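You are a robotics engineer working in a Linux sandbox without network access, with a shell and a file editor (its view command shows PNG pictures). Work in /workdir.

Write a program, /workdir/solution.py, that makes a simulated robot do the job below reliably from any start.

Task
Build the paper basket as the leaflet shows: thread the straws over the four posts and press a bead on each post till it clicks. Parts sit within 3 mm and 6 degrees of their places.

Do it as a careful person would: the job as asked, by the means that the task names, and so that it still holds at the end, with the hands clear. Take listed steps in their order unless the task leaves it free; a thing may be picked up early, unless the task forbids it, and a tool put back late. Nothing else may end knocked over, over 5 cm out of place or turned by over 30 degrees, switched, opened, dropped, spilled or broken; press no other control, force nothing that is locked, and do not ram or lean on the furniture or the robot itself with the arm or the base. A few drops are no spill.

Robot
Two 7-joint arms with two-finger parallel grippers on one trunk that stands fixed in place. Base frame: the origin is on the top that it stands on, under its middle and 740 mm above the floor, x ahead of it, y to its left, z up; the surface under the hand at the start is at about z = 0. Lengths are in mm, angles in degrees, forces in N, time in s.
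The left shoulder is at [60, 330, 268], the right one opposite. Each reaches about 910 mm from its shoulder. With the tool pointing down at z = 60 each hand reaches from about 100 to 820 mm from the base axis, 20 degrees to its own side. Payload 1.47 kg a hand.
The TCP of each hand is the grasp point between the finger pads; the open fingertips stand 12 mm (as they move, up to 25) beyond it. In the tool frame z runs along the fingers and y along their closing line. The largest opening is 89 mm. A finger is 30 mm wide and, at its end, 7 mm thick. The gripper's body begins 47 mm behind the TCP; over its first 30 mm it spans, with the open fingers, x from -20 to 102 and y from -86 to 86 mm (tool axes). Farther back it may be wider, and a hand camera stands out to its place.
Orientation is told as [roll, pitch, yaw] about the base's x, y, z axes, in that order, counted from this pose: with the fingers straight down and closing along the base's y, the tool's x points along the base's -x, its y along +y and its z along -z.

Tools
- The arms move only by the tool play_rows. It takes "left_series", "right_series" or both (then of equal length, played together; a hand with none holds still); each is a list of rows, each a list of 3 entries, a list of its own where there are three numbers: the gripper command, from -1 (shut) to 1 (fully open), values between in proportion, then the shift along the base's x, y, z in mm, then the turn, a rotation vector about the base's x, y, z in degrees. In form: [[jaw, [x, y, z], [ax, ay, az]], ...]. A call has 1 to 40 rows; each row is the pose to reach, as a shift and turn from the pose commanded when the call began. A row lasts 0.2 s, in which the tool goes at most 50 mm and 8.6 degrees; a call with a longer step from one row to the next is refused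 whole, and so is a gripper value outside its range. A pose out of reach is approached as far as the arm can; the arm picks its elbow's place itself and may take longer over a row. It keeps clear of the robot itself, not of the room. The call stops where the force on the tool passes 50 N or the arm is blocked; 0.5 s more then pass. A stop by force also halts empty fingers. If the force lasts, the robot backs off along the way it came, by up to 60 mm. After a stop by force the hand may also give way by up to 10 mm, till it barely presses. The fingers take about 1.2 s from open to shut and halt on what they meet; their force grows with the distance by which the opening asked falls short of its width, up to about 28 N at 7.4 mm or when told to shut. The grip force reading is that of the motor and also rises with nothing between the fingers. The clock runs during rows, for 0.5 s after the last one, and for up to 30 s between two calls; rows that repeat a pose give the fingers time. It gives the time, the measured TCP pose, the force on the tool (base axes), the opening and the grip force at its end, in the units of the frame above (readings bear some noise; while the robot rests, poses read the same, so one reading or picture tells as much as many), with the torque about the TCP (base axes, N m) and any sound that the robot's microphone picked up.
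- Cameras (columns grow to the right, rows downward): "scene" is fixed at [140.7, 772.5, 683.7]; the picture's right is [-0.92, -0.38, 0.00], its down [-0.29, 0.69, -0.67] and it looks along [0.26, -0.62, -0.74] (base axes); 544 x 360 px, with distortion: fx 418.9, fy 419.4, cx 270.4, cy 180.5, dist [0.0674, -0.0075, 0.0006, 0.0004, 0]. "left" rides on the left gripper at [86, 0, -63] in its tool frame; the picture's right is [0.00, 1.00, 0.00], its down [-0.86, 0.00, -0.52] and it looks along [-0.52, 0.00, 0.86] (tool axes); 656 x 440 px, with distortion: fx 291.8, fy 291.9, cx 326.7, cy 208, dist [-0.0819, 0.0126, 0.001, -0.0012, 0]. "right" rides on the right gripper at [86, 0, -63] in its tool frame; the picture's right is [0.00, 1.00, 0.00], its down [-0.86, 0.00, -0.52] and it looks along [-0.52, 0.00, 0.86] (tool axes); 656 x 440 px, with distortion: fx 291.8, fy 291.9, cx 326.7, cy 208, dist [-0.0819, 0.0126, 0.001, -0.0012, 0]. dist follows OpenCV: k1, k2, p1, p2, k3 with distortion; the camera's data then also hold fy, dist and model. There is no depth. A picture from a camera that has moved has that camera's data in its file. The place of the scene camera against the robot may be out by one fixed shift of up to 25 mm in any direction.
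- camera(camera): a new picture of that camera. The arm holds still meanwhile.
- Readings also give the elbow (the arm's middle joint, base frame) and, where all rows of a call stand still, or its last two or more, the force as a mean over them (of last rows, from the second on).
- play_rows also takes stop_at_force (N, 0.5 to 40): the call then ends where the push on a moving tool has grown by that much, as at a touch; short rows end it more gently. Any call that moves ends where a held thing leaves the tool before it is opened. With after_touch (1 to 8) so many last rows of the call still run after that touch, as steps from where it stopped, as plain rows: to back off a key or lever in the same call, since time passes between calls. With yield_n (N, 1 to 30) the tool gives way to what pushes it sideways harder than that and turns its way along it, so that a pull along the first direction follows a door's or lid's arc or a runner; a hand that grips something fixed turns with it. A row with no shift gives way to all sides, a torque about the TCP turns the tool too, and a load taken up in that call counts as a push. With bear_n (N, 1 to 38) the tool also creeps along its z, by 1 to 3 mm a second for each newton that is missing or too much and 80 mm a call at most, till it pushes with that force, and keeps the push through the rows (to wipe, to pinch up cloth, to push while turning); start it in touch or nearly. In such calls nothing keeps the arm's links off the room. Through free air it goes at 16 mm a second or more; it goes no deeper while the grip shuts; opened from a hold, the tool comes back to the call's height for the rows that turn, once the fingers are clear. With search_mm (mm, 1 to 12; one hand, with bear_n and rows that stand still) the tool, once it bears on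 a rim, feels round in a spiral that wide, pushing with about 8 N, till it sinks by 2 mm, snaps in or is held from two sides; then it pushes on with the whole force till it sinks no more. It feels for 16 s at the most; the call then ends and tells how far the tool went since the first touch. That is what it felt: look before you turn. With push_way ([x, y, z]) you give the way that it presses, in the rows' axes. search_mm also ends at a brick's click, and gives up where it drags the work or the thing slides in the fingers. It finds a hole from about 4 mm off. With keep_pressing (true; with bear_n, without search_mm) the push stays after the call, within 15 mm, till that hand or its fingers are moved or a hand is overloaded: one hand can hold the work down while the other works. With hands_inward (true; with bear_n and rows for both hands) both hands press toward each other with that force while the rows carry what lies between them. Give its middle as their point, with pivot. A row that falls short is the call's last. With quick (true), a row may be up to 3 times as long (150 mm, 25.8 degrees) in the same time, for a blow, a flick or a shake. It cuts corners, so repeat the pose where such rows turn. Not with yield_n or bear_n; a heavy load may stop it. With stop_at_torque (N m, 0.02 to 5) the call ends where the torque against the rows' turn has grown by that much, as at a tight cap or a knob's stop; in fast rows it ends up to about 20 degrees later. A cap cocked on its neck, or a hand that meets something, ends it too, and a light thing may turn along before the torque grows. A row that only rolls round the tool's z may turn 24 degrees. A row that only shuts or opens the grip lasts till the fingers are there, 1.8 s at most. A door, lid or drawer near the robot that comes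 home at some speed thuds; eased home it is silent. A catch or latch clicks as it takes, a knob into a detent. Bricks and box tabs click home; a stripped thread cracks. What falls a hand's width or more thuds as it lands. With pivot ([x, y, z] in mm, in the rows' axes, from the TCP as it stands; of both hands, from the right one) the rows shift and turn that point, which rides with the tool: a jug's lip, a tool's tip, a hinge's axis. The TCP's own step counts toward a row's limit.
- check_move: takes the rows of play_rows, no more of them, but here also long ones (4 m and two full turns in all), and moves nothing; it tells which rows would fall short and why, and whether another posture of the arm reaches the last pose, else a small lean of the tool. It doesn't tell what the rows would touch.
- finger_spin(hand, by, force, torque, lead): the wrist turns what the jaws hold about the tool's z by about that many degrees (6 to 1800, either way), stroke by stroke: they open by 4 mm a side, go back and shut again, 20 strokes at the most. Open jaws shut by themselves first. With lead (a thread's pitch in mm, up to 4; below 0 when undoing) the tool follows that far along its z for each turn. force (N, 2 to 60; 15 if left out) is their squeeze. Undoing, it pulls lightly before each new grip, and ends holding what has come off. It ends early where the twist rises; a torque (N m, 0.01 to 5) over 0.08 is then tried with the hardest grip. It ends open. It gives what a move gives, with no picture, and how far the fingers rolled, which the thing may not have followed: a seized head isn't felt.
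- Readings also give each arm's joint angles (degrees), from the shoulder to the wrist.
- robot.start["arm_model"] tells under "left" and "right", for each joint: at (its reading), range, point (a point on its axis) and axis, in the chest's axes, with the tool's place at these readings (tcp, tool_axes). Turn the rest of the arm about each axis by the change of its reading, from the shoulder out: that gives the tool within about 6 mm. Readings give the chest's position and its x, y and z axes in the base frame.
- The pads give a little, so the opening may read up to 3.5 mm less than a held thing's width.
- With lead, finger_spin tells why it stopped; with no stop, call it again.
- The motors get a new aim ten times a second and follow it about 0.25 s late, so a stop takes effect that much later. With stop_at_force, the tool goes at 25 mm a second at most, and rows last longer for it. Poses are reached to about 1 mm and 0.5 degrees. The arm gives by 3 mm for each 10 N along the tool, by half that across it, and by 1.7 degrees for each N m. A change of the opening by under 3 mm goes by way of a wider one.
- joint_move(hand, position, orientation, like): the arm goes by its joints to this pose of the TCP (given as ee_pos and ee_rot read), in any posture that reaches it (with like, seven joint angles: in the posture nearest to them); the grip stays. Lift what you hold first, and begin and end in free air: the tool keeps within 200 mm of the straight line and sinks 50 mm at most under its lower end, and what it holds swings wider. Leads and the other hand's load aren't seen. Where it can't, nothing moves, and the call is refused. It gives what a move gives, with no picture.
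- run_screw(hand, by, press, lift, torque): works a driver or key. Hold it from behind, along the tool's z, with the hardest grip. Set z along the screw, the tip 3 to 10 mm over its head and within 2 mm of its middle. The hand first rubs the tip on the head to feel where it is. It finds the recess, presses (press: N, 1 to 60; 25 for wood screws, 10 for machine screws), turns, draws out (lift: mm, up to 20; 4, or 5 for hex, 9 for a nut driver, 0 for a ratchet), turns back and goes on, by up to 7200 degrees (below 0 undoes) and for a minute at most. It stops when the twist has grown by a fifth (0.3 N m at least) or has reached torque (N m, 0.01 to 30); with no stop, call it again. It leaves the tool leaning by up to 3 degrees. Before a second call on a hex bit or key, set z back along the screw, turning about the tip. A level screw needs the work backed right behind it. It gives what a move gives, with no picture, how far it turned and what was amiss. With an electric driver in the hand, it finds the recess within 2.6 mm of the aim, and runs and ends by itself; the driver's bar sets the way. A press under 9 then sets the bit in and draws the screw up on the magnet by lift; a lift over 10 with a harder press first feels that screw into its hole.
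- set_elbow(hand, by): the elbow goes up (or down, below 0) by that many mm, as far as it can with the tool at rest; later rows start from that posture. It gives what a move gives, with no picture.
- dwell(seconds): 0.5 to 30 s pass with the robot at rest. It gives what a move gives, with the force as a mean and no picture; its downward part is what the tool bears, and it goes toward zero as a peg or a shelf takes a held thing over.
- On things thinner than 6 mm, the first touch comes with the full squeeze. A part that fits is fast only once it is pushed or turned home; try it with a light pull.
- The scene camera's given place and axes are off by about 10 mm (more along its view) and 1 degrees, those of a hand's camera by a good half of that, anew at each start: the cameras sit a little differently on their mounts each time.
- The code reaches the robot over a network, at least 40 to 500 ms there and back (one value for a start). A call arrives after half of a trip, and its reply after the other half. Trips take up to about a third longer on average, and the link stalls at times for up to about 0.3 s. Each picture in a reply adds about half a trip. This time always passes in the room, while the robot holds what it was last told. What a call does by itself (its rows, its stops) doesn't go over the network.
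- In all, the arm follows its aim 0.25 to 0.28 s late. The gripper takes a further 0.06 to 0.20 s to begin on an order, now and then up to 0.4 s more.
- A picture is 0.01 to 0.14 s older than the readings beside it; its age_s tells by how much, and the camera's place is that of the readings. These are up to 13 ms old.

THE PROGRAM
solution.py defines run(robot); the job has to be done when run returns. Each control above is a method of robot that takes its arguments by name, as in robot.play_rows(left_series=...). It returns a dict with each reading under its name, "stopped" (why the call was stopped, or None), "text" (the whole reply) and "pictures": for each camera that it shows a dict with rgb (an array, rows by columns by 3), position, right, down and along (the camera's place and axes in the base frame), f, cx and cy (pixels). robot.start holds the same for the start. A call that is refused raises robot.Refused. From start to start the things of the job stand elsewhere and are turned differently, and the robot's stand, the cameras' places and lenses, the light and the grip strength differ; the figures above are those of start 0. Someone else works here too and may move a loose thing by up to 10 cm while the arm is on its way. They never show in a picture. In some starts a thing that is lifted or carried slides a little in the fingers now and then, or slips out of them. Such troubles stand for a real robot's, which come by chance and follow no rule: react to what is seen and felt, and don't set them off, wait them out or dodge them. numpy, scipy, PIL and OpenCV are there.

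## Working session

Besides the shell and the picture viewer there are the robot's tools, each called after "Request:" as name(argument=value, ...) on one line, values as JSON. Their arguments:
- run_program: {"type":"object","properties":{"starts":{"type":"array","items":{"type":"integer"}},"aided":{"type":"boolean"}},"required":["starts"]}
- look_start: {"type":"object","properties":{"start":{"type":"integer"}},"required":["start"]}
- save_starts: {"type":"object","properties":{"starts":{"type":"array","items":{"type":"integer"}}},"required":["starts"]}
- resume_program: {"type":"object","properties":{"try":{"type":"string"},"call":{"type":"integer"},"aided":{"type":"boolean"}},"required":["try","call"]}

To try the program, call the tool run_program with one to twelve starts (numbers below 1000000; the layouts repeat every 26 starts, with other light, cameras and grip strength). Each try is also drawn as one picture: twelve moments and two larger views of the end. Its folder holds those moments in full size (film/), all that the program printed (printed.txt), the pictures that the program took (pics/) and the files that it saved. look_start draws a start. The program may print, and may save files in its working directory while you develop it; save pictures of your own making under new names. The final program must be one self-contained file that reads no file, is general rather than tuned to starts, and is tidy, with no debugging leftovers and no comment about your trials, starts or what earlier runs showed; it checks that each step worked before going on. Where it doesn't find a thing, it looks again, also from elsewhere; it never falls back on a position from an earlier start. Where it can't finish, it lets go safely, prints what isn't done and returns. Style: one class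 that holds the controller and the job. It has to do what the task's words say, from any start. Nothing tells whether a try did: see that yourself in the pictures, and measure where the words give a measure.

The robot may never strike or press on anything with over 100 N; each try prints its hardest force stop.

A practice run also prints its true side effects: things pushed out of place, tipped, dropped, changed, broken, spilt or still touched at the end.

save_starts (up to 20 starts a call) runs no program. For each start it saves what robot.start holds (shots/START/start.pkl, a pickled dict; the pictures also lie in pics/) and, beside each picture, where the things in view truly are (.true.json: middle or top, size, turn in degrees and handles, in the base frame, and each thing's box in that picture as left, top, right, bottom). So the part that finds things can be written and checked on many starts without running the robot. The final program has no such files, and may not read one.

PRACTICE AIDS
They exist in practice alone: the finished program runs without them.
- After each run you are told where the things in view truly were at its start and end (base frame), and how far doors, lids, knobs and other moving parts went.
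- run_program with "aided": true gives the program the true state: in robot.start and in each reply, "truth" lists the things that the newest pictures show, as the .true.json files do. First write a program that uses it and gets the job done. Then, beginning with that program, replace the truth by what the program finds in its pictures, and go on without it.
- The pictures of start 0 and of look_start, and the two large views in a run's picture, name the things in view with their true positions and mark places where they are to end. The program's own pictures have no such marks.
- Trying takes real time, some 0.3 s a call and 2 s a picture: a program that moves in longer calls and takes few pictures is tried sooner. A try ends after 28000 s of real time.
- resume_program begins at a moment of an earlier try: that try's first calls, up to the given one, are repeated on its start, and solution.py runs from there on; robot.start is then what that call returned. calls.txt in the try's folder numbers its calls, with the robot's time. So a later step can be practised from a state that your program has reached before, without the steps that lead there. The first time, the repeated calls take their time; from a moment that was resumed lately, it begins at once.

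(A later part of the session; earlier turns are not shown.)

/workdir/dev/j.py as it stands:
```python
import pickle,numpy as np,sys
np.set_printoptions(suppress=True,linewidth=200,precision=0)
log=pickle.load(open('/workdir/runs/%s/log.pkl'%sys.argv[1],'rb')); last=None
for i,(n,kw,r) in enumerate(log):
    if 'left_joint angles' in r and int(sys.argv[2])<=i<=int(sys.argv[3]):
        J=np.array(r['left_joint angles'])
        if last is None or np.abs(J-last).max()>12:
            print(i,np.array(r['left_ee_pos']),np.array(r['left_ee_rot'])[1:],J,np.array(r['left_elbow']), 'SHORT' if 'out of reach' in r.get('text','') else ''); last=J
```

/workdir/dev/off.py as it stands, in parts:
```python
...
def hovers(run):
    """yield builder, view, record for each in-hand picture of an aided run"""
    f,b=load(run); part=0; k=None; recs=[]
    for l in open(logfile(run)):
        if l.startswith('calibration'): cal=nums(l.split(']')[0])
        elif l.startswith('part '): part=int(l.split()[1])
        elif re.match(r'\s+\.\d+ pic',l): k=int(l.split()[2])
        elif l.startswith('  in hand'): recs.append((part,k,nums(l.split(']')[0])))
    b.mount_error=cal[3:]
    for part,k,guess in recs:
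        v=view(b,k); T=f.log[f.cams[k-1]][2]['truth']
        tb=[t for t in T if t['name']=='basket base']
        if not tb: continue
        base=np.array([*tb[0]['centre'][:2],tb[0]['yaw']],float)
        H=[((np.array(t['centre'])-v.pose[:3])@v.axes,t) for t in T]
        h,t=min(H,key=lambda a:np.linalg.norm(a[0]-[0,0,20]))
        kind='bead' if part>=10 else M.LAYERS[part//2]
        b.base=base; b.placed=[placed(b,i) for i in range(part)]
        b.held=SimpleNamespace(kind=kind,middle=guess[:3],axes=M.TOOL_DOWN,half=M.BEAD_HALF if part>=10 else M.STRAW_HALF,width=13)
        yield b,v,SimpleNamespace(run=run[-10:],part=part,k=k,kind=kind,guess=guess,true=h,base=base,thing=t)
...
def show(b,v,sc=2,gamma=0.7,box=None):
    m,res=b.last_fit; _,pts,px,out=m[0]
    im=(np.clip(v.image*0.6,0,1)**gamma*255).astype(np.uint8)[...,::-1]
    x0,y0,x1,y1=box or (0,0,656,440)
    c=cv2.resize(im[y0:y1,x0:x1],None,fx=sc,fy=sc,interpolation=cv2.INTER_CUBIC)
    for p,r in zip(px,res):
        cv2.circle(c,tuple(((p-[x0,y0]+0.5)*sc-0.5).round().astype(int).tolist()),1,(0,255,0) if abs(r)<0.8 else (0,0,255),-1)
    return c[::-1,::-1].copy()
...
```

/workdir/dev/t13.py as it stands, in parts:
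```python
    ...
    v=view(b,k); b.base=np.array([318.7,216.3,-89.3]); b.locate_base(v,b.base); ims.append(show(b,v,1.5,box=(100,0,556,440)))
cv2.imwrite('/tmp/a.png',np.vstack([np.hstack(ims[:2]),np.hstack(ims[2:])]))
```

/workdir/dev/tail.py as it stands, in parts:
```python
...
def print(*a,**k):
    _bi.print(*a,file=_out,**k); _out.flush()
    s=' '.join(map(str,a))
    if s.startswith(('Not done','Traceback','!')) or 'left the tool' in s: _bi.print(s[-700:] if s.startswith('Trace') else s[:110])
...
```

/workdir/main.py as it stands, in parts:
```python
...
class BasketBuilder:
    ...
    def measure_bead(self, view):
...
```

```bash
cd /workdir && python3 dev/j.py 014_start12 0 96; python3 dev/j.py 014_start14 0 196 | tail -32; cd dev; cat > t16.py <<'EOF'
from off import *
from main import *
import sys
ims=[]
for run,ks in (('014_start21',(43,44,47)),('014_start17',range(60,90))):
  n=0
  for b,v,r in hovers('/workdir/runs/'+run):
    if r.k in ks and r.kind=='bead' and n<9 and (n<3 or r.k%2):
        import io,contextlib
        with contextlib.redirect_stdout(io.StringIO()) as o: b.measure_bead(v)
        print(r.k,r.true,r.thing.get('tilt'),o.getvalue().replace('\n',' ')); ims.append(show(b,v,3,box=(272,205,382,315))); n+=1
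ims=ims[:12]
while len(ims)%4: ims.append(ims[0]*0)
cv2.imwrite('/tmp/a.png',np.vstack([np.hstack(ims[i:i+4]) for i in range(0,len(ims),4)]))
EOF
python3 t16.py
```

```text
0 [ 68. 730. 292.] [0. 0.] [-87. -15.  -1. 122.  -0.  73.  92.] [ 59. 305. 564.] 
2 [338. 260. 230.] [ -0. -90.] [-29. -46.  35. 148.  26.  74.  79.] [-81. 216. 500.] 
4 [308. 254. 125.] [ 0. 63.] [ 20. -35.  -3. 166.  -2.  49. -99.] [-58. 375. 537.] 
6 [308. 254. 189.] [ 15. 163.] [  0. -62.  18. 170.  20.  56. -16.] [-174.  313.  452.] 
8 [308. 254. 124.] [  0. -97.] [-28. -48.  48. 164.  40.  60.  69.] [-93. 203. 491.] 
10 [290. 430. 220.] [  0. -90.] [-49. -49.  21. 155.  17.  73.  50.] [-51. 173. 497.] 
12 [290.  91. 220.] [  0. -90.] [-26. -56.  56. 140.  44.  83.  96.] [-125.  187.  454.] 
15 [324.  93. 121.] [ 0. 93.] [ -1. -17.  44. 149.  17.  45. -58.] [  9. 296. 560.] 
17 [324.  96.  48.] [ 0. 93.] [ -6.  -1.  48. 153.   2.  28. -47.] [ 93. 297. 563.] 
20 [324.  96. 119.] [ 0. 92.] [ -6. -18.  48. 149.  19.  45. -61.] [  5. 287. 559.] 
21 [353. 251. 119.] [ 0. 87.] [-11. -26.  28. 159.  16.  46. -91.] [-18. 291. 552.] 
25 [366. 251.  35.] [ 0. 87.] [-16.  -5.  32. 160.   7.  24. -84.] [ 84. 309. 564.] 
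27 [364. 252. 120.] [ 0. 87.] [-11. -23.  26. 157.  14.  45. -90.] [ -6. 298. 557.] 
30 [186. 474. 119.] [35. 86.] [ -37.  -19.  -27.  155.    6.   74. -158.] [  4. 317. 558.] 
32 [186. 426.  52.] [35. 86.] [ -33.  -15.  -27.  166.   11.   59. -160.] [ 22. 333. 563.] 
35 [187. 473. 123.] [35. 86.] [ -38.  -20.  -26.  155.    7.   75. -157.] [  3. 310. 560.] 
43 [120.  43.  52.] [35. 86.] [ 122.  -64. -102.  175. -124.   32.   40.] [247. 528. 390.] 
46 [117.  43. 119.] [35. 86.] [  85.  -25.  -37.  166. -132.  -14.   89.] [ 83. 417. 554.] 
49 [116.  17. 120.] [ 0. 86.] [ -32.  -36.   92.  130. -136.  -58.  119.] [-60. 192. 501.] 
51 [117.  17.  46.] [-0. 86.] [ -43.  -38.  106.  134. -127.  -48.  112.] [-49. 161. 489.] 
54 [117.  17. 120.] [ 0. 86.] [ -32.  -36.   92.  130. -136.  -57.  120.] [-58. 194. 507.] 
55 [278. 254. 121.] [ 0. 87.] [ -52.  -17.   60.  145. -159.  -46.   79.] [ 60. 255. 556.] 
59 [267. 257.  36.] [ 0. 87.] [ -90.  -16.   98.  152. -146.  -30.   65.] [111. 242. 546.] 
61 [265. 257. 119.] [ 0. 86.] [ -57.  -26.   61.  149. -149.  -49.   66.] [ 40. 214. 543.] 
64 [323. 432. 120.] [ 0. 86.] [-123.  -18.   90.  135. -155.  -48.   36.] [156. 280. 546.] 
66 [321. 433.  46.] [-0. 86.] [-145.  -24.  111.  140. -142.  -38.   22.] [199. 292. 528.] 
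69 [322. 432. 119.] [-0. 86.] [-122.  -20.   89.  136. -153.  -48.   34.] [158. 276. 544.] 
70 [318. 292. 120.] [  0. 177.] [ -95.  -56.   74.  146. -122.  -70.  117.] [130.  98. 443.] 
74 [318. 303.  45.] [  0. 177.] [-103.  -54.   89.  150. -111.  -59.  108.] [164. 114. 443.] 
76 [319. 303. 121.] [  0. 177.] [ -96.  -55.   74.  146. -123.  -69.  115.] [139. 105. 448.] 
79 [365. 431. 119.] [ -0. -98.] [-133.  -67.   80.  134. -113.  -81.  175.] [280. 168. 388.] 
82 [365. 429.  27.] [  0. -99.] [-135.  -70.   94.  138. -100.  -72.  170.] [293. 172. 366.] 
84 [365. 429. 121.] [  0. -99.] [-132.  -67.   80.  134. -113.  -81.  175.] [278. 167. 390.] 
85 [313. 217. 121.] [ -0. 177.] [ -83.  -61.   76.  143. -119.  -75.  131.] [ 81.  76. 425.] 
89 [312. 202.  46.] [  0. 177.] [ -85.  -62.   90.  146. -106.  -67.  128.] [ 92.  68. 405.] 
91 [312. 204. 120.] [  0. 177.] [ -81.  -61.   77.  142. -118.  -75.  134.] [ 72.  75. 425.] 
94 [429.  55. 119.] [-0. 95.] [-100.  -60.  103.   95. -120.  -77.   88.] [156.  84. 406.] 
101 [222.   4.  50.] [  50. -121.] [-53. -40. 131. 119.  -4.  71. 138.] [-37. 134. 470.] 
107 [251.  56. 121.] [  -0. -120.] [-62.  35. 117. 151. -39.  54. 145.] [172. 440. 524.] 
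109 [251.  54.  51.] [   0. -120.] [-47.  21.  97. 154. -38.  35. 143.] [166. 367. 542.] 
110 [251.  53.  27.] [   0. -120.] [-33.  18.  82. 154. -38.  29. 143.] [170. 341. 543.] 
112 [250.  55. 120.] [   0. -120.] [-63.  33. 118. 151. -37.  52. 144.] [164. 433. 525.] 
113 [321. 242. 120.] [  0. -84.] [-105.   52.  122.  160.  -47.   64.  152.] [ 48. 548. 470.] 
117 [311. 242.  57.] [  0. -84.] [-102.   43.  110.  165.  -57.   49.  155.] [ 67. 519. 497.] 
119 [312. 242. 122.] [ -0. -84.] [-107.   53.  124.  162.  -47.   65.  152.] [ 38. 551. 469.] 
122 [179.  95. 120.] [ 0. 94.] [-53.  69. 117. 161. -58.  78.  24.] [256. 514. 395.] 
124 [177.  98.  44.] [ 0. 94.] [-50.  63.  99. 164. -74.  66.  27.] [267. 492. 409.] 
127 [175.  96. 121.] [ 0. 94.] [-54.  68. 118. 161. -57.  78.  23.] [253. 513. 402.] 
128 [356. 284. 120.] [  -0. -174.] [-98.  68. 111. 154. -62.  79.  63.] [ 71. 597. 392.] 
137 [129. 114. 120.] [ 0. 84.] [-54.  72. 124. 168. -54.  78.  20.] [251. 527. 389.] 
139 [131. 116.  48.] [-0. 85.] [-84.  30. 146. 176. -30.  34.  -4.] [100. 435. 545.] 
142 [127. 116. 122.] [-0. 85.] [-83.  50. 152. 171. -25.  58.  -4.] [105. 522. 491.] 
143 [366. 215. 119.] [   0. -174.] [-117.   24.  136.  154.  -23.   46.   44.] [ 54. 425. 554.] 
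147 [366. 199.  69.] [  -0. -174.] [-110.   12.  131.  156.  -16.   34.   41.] [ 87. 370. 561.] 
149 [368. 201. 119.] [  -0. -174.] [-113.   22.  135.  152.  -22.   46.   46.] [ 64. 414. 552.] 
152 [418. 414. 121.] [  0. -92.] [-140.   16.  127.  146.  -18.   45.   89.] [ 45. 396. 560.] 
154 [417. 413.  48.] [  0. -92.] [-129.   -3.  117.  150.    6.   28.   71.] [122. 328. 560.] 
155 [418. 414.  26.] [  0. -92.] [-136.  -10.  126.  150.   20.   25.   61.] [146. 305. 551.] 
157 [416. 414. 122.] [  0. -92.] [-137.   18.  124.  147.  -22.   46.   92.] [ 40. 405. 553.] 
158 [400. 254. 119.] [  0. -84.] [-129.   17.  141.  150.  -16.   44.  121.] [ 57. 386. 563.] 
167 [364.  60. 119.] [-0. 89.] [-80.   4. 122. 139.  -6.  44. -45.] [106. 319. 560.] 
169 [365.  64.  47.] [-0. 90.] [-87. -12. 130. 142.  18.  32. -63.] [ 95. 230. 548.] 
172 [363.  60. 122.] [-0. 90.] [-77.   6. 118. 139.  -7.  44. -43.] [108. 327. 562.] 
173 [325. 246. 119.] [-0. 96.] [-116.   42.  130.  161.  -38.   56.  -37.] [ 22. 502. 505.] 
182 [270. 153. 124.] [-0. 65.] [-97.  41. 135. 162. -34.  55. -48.] [ 73. 499. 516.] 
184 [270. 150.  47.] [-0. 65.] [-91.  23. 123. 166. -37.  33. -48.] [103. 420. 552.] 
187 [271. 153. 120.] [-0. 65.] [-97.  40. 134. 162. -35.  55. -48.] [ 75. 499. 513.] 
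190 [417. 207. 107.] [ 0. 96.] [-91.  18. 109. 145. -25.  44. -46.] [111. 404. 553.] 
196 [225. 120. 118.] [-0. 99.] [-96.  38. 145. 164. -27.  51.  -8.] [ 75. 476. 527.] Traceback (most recent call last):
  File "/workdir/dev/t16.py", line 10, in <module>
    with contextlib.redirect_stdout(io.StringIO()) as o: b.measure_bead(v)
                                                         ~~~~~~~~~~~~~~^^^
  File "/workdir/main.py", line 849, in measure_bead
    slide = 2 if abs(numbers[2] - guess[2]) > 2 and not self.held.felt else 0.01
                                                        ^^^^^^^^^^^^^^
AttributeError: 'types.SimpleNamespace' object has no attribute 'felt'
```

View /tmp/a.png

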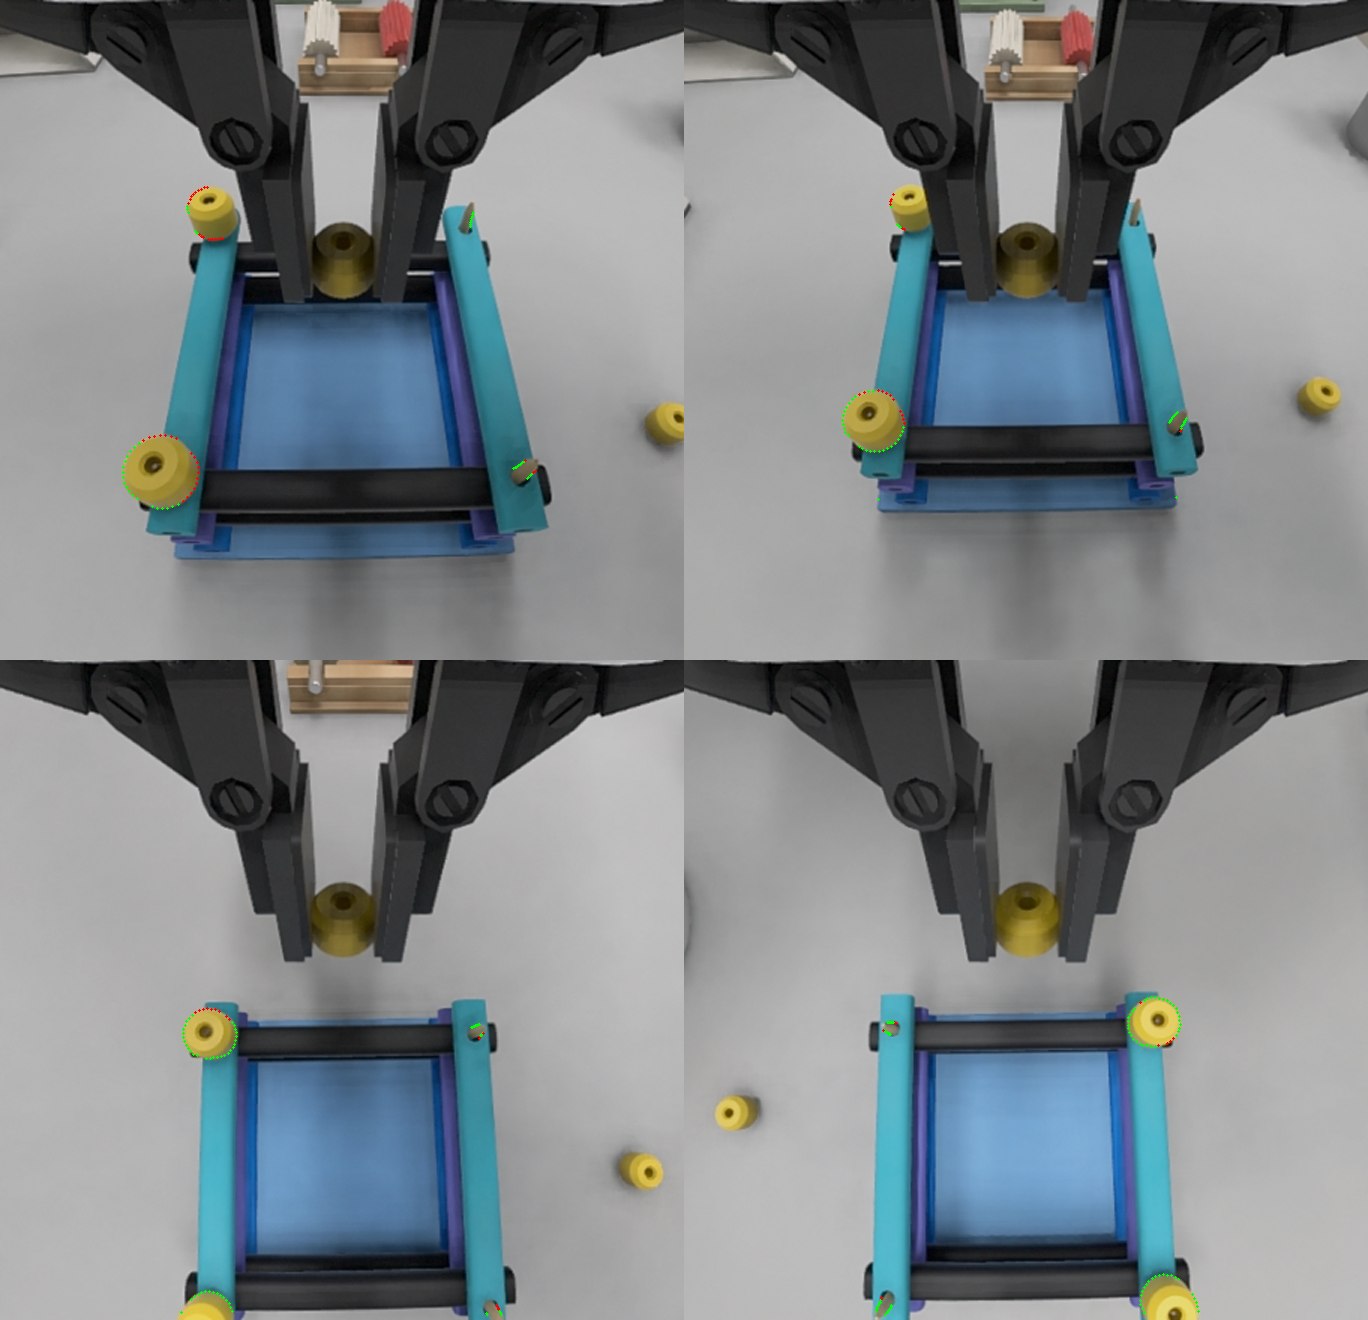

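```bash
cd /workdir/dev; sed -i 's/width=13)/width=13,felt=False)/' off.py; python3 t16.py
```

```text
43 [-0.22 -0.09 19.5 ] 0   free [ 8.7   0.11 13.26  6.38 -0.  ] 32 60   in hand [-0.29 -0.   19.9   0.    0.  ] [ 8.77  0.16 13.2   6.44 -0.  ] 31 60 
44 [-0.39 -0.24 11.  ] 6   free [ 4.8  -0.82 18.2  16.97  0.  ] 7 58   in hand [-0.29 -0.   19.9   0.    0.  ] [ 3.74 -1.11 19.9  39.89  0.  ] 8 60 
47 [ 2.92 -0.21 18.51] 90   free [  5.07   0.16  16.3  -17.26  -0.  ] 22 58   in hand [ 1.29  0.   19.2   0.    0.  ] [  6.61   0.16  15.07 -25.66   0.  ] 22 56 
61 [ 2.37 -0.09 19.29] 0   free [ 1.62 -0.48 19.76  0.23 -0.  ] 45 60   in hand [ 0.21  0.   19.9   0.    0.  ] [ 1.48 -0.49 19.9   0.   -0.  ] 45 60 
66 [ 2.3  -0.39 17.91] 93   free [ 2.53 -0.42 17.25 -2.48  0.  ] 36 60   in hand [ 0.61  0.   18.8   0.    0.  ] [ 1.17 -0.41 18.8  -0.   -0.  ] 30 60 
69 [ 0.41  0.3  17.7 ] 90   free [ 0.73 -0.32 17.48  1.26 -0.  ] 36 60   in hand [-0.72 -0.   18.7   0.    0.  ] [-0.38 -0.41 18.7   0.    0.  ] 28 60 
73 [ 0.61  0.02 17.  ] 91   free [ 0.79 -0.33 16.69  1.7   0.  ] 34 60   in hand [ 0.69 -0.31 17.9   0.    0.  ] [-0.37 -0.39 17.9   0.    0.  ] 27 60 
79 [ 3.03 -0.17 17.99] 90   free [ 3.24 -0.46 17.77  0.84  0.  ] 36 60   in hand [ 1.85  0.   18.9   0.    0.  ] [ 2.19 -0.53 18.9   0.    0.  ] 32 60 
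81 [ 2.97 -0.2  18.  ] 90   free [ 3.27 -0.54 17.76  0.73  0.  ] 36 60   in hand [ 2.24 -0.6  18.9   0.    0.  ] [ 2.21 -0.63 18.9   0.   -0.  ] 31 60 
```

View /tmp/a.png

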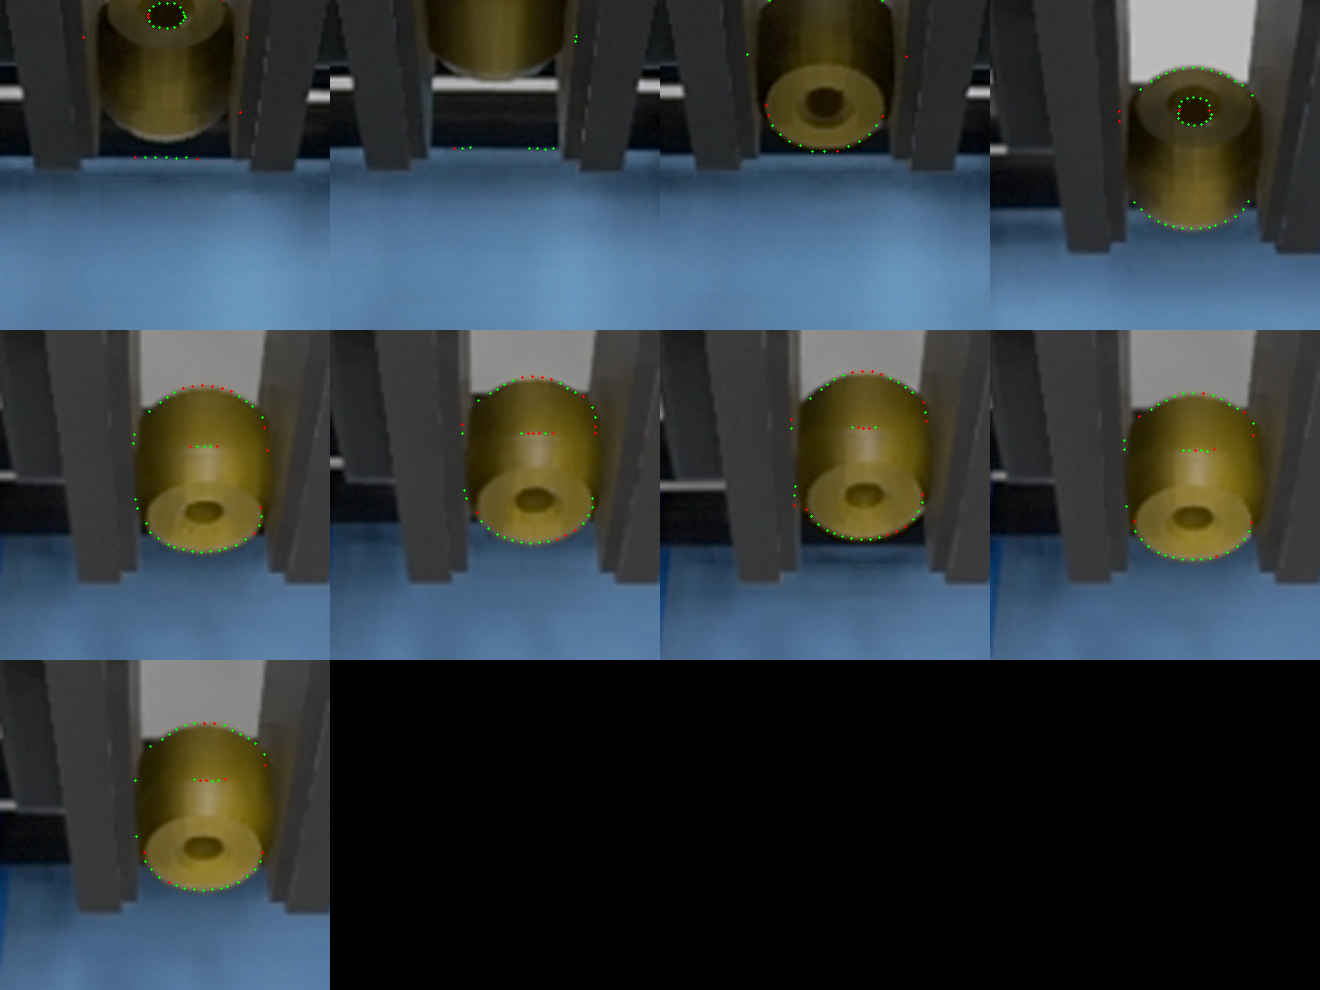

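```bash
cd /workdir && sed -n '192,202p;322,342p;372,384p' runs/014_start17/log.txt | cut -c1-170; sed -n '63,73p' runs/014_start10/log.txt | cut -c1-170;  sed -n '70,78p' runs/014_start14/log.txt | cut -c1-170; grep -h "pressed" runs/01[24]*/log.txt runs/012*/printed.txt 2>/dev/null| awk '{print $2}' | sort | uniq -c; grep -h -A1 "heard: snap" runs/014*/log.txt | grep pressed | awk '{printf "%s:%s ",$2,$3}'
```

```text
  base [320.34 242.   -96.62] 138 151
  seen black [363.6 392.5] 91.8 grip [364.1 393.3  27.  -88.    0.    0. ] 0 26.0 18.9 0
      .150 t293 [363.5, 392.2, 48.0] [-0.1, -0.3, -87.8] Fz 1.3 op 25.8 
      .151 t296 [362.3, 392.7, 26.4] [0.0, -0.2, -87.8] Fz -0.4 op 25.8 force=4 
      .152 t298 [362.3, 392.6, 26.5] [0.0, -0.2, -87.8] Fz 0.0 op 13.3 
      .153 t300 [362.9, 392.0, 121.7] [0.0, -0.3, -87.8] Fz 0.7 op 13.3 
      .154 t301 [362.0, 392.0, 121.0] [0.0, -0.3, -87.8] Fz -0.1 op 0.0 ['heard: thud', 'stopped in row 1 (left hand): the held thing left the tool']
      .155 pic 35 
  NOT PLACED
      .156 pic 36 
      .157 t304 [362.3, 392.0, 121.1] [0.0, -0.3, -87.8] Fz -0.2 op 26.0 
  pressed 3 0.5
  home [-0.5 -0.5  0.5  0.1 -0.   0. ] -13.5
      .248 t481 [377.0, 283.9, 91.2] [0.0, 0.0, -96.8] Fz 0.2 op 29.9 
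      .249 t482 [375.9, 283.1, 120.5] [0.1, 0.0, -96.8] Fz 0.3 op 29.9 
      .250 pic 56 ['wooden bead [376. 285.  71.] y52.0 t0']
  share 1.0
part 12
      .252 t486 [192.7, 147.6, 119.6] [0.0, 0.1, -113.5] Fz 0.3 op 29.9 
      .253 pic 57 
  seen bead [193.9 148.7] 0.0 grip [ 194.1  149.    27.  -113.5    0.     0. ] 0 30.0 15.6 0
      .254 t489 [194.3, 147.0, 46.2] [-0.3, 0.1, -113.5] Fz 0.2 op 29.9 
      .255 t491 [194.2, 149.0, 25.6] [-0.2, 0.0, -113.5] Fz -0.4 op 29.9 force=4 
      .256 t493 [194.2, 149.0, 25.7] [-0.2, 0.0, -113.5] Fz 1.1 op 16.7 
      .257 t495 [197.3, 149.8, 120.1] [-0.1, 0.0, -113.4] Fz 1.1 op 16.7 
      .258 t497 [321.6, 254.4, 121.1] [0.0, -0.1, -97.3] Fz -0.5 op 16.4 
      .259 pic 58 ['wooden bead [322. 255. 145.] y38.0 t2']
  free [ 8.13 -0.88 15.21 -8.48  0.  ] 14 58
  in hand [-0.4 -0.  18.2  0.   0. ] [ 8.16 -0.88 15.11 -9.02  0.  ] 14 58
  NOT PLACED
  lay down at [319. 353.  27. -97.   0.   0.]
      .261 t501 [317.1, 354.2, 48.1] [0.0, -0.1, -97.4] Fz -0.5 op 13.6 
  seen bead [173.3 217. ] 0.0 grip [ 167.2  208.    29.6 -120.5   50.     0. ] 0 30.0 41.6 1
      .283 t540 [168.2, 208.8, 49.1] [0.0, 50.1, -120.3] Fz -0.1 op 30.1 
      .284 t542 [168.7, 209.0, 29.0] [0.1, 50.1, -120.2] Fz -0.7 op 30.1 force=4 
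      .285 t544 [168.6, 209.1, 28.9] [0.1, 50.0, -120.3] Fz 0.1 op 16.7 
      .286 t546 [125.6, 136.7, 120.1] [0.0, 50.1, -120.3] Fz -0.9 op 16.7 
  lay down at [ 134.  106.   30. -120.   50.    0.]
      .288 t551 [132.4, 107.1, 48.0] [0.1, 50.0, -120.2] Fz -0.7 op 15.0 
      .289 t552 [132.3, 107.2, 48.2] [0.1, 50.0, -120.3] Fz -0.2 op 0.0 force=3 ['stopped in row 1 (left hand): the held thing left the tool']
      .290 t554 [132.3, 107.2, 48.1] [0.1, 50.0, -120.3] Fz -0.7 op 30.1 
      .291 t556 [133.2, 107.3, 120.4] [0.1, 49.8, -120.2] Fz -0.8 op 30.1 
      .292 pic 64 ['wooden bead [143. 124.   8.] y-30.0 t90']
      .294 t560 [143.0, 123.6, 120.4] [-0.1, 0.0, -128.1] Fz 0.1 op 30.1 
      .295 pic 65 
  base [364.04 254.88 -93.12] 233 234
  seen black [318.7 404.9] 83.8 grip [318.5 405.6  27.  -95.1   0.    0. ] 0 26.0 14.6 0
      .47 t83 [318.8, 403.8, 46.9] [0.0, 0.0, -96.2] Fz 0.4 op 26.2 
      .48 t85 [319.0, 404.9, 27.4] [0.0, 0.0, -96.1] Fz -0.5 op 26.2 force=4 
      .49 t86 [319.0, 404.8, 27.5] [0.0, 0.0, -96.2] Fz 0.3 op 13.3 
      .50 t88 [321.2, 405.8, 120.4] [0.2, 0.0, -96.1] Fz 0.0 op 0.0 
      .51 t89 [321.4, 405.8, 120.2] [0.1, -0.1, -96.1] Fz 0.7 op 0.0 ['stopped in row 1 (left hand): the held thing left the tool']
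      .52 pic 14 ['black straw [328. 467.   6.] y-92.0 t0']
  NOT PLACED
      .53 pic 15 
      .54 t91 [321.3, 405.7, 120.1] [0.1, 0.0, -96.1] Fz -0.2 op 26.1 
      .52 pic 14 ['HELD [ 0.4  0.2 21. ] tilt 0']
  in hand [-0.37 -0.   21.4   0.    0.  ] [ 0.35 -0.03 21.4   0.2  -0.  ] 57 63
  base [360.8  251.22 -84.34] 200 236
  base [360.8  251.22 -84.34] 198 235
      .53 t85 [357.3, 303.3, 109.1] [0.1, 0.1, -174.3] Fz -0.2 op 12.9 
      .54 t86 [357.0, 301.1, 103.2] [0.1, 0.1, -174.3] Fz -0.2 op 12.9 force=3 ['stopped in row 5 (left hand): touch']
  blocked [ 1.4  0.2 57.3  0.   0.3  0.1] -0.7
      .55 t88 [357.2, 287.5, 120.0] [0.1, -0.4, -174.3] Fz 0.0 op 12.9 
      .56 pic 15 ['HELD [ 1.  -0.5 21. ] tilt 0']
     21 10
      6 14
     72 3
     21 6
3:0.6 3:-0.4 3:1.3 3:0.5 3:0.8 3:0.8 3:0.6 3:0.7 3:0.5 3:0.6 3:-1.2 3:0.3 3:1.0 3:0.4 3:0.8 3:0.6 3:0.5 3:0.5 3:0.4 3:0.4 3:0.5 3:0.4 3:0.9 3:0.8 3:0.6 3:-1.1 3:0.9 3:0.8 3:0.7 3:0.3 3:0.8 3:0.4 3:0.8 3:0.4 3:0.5 
```

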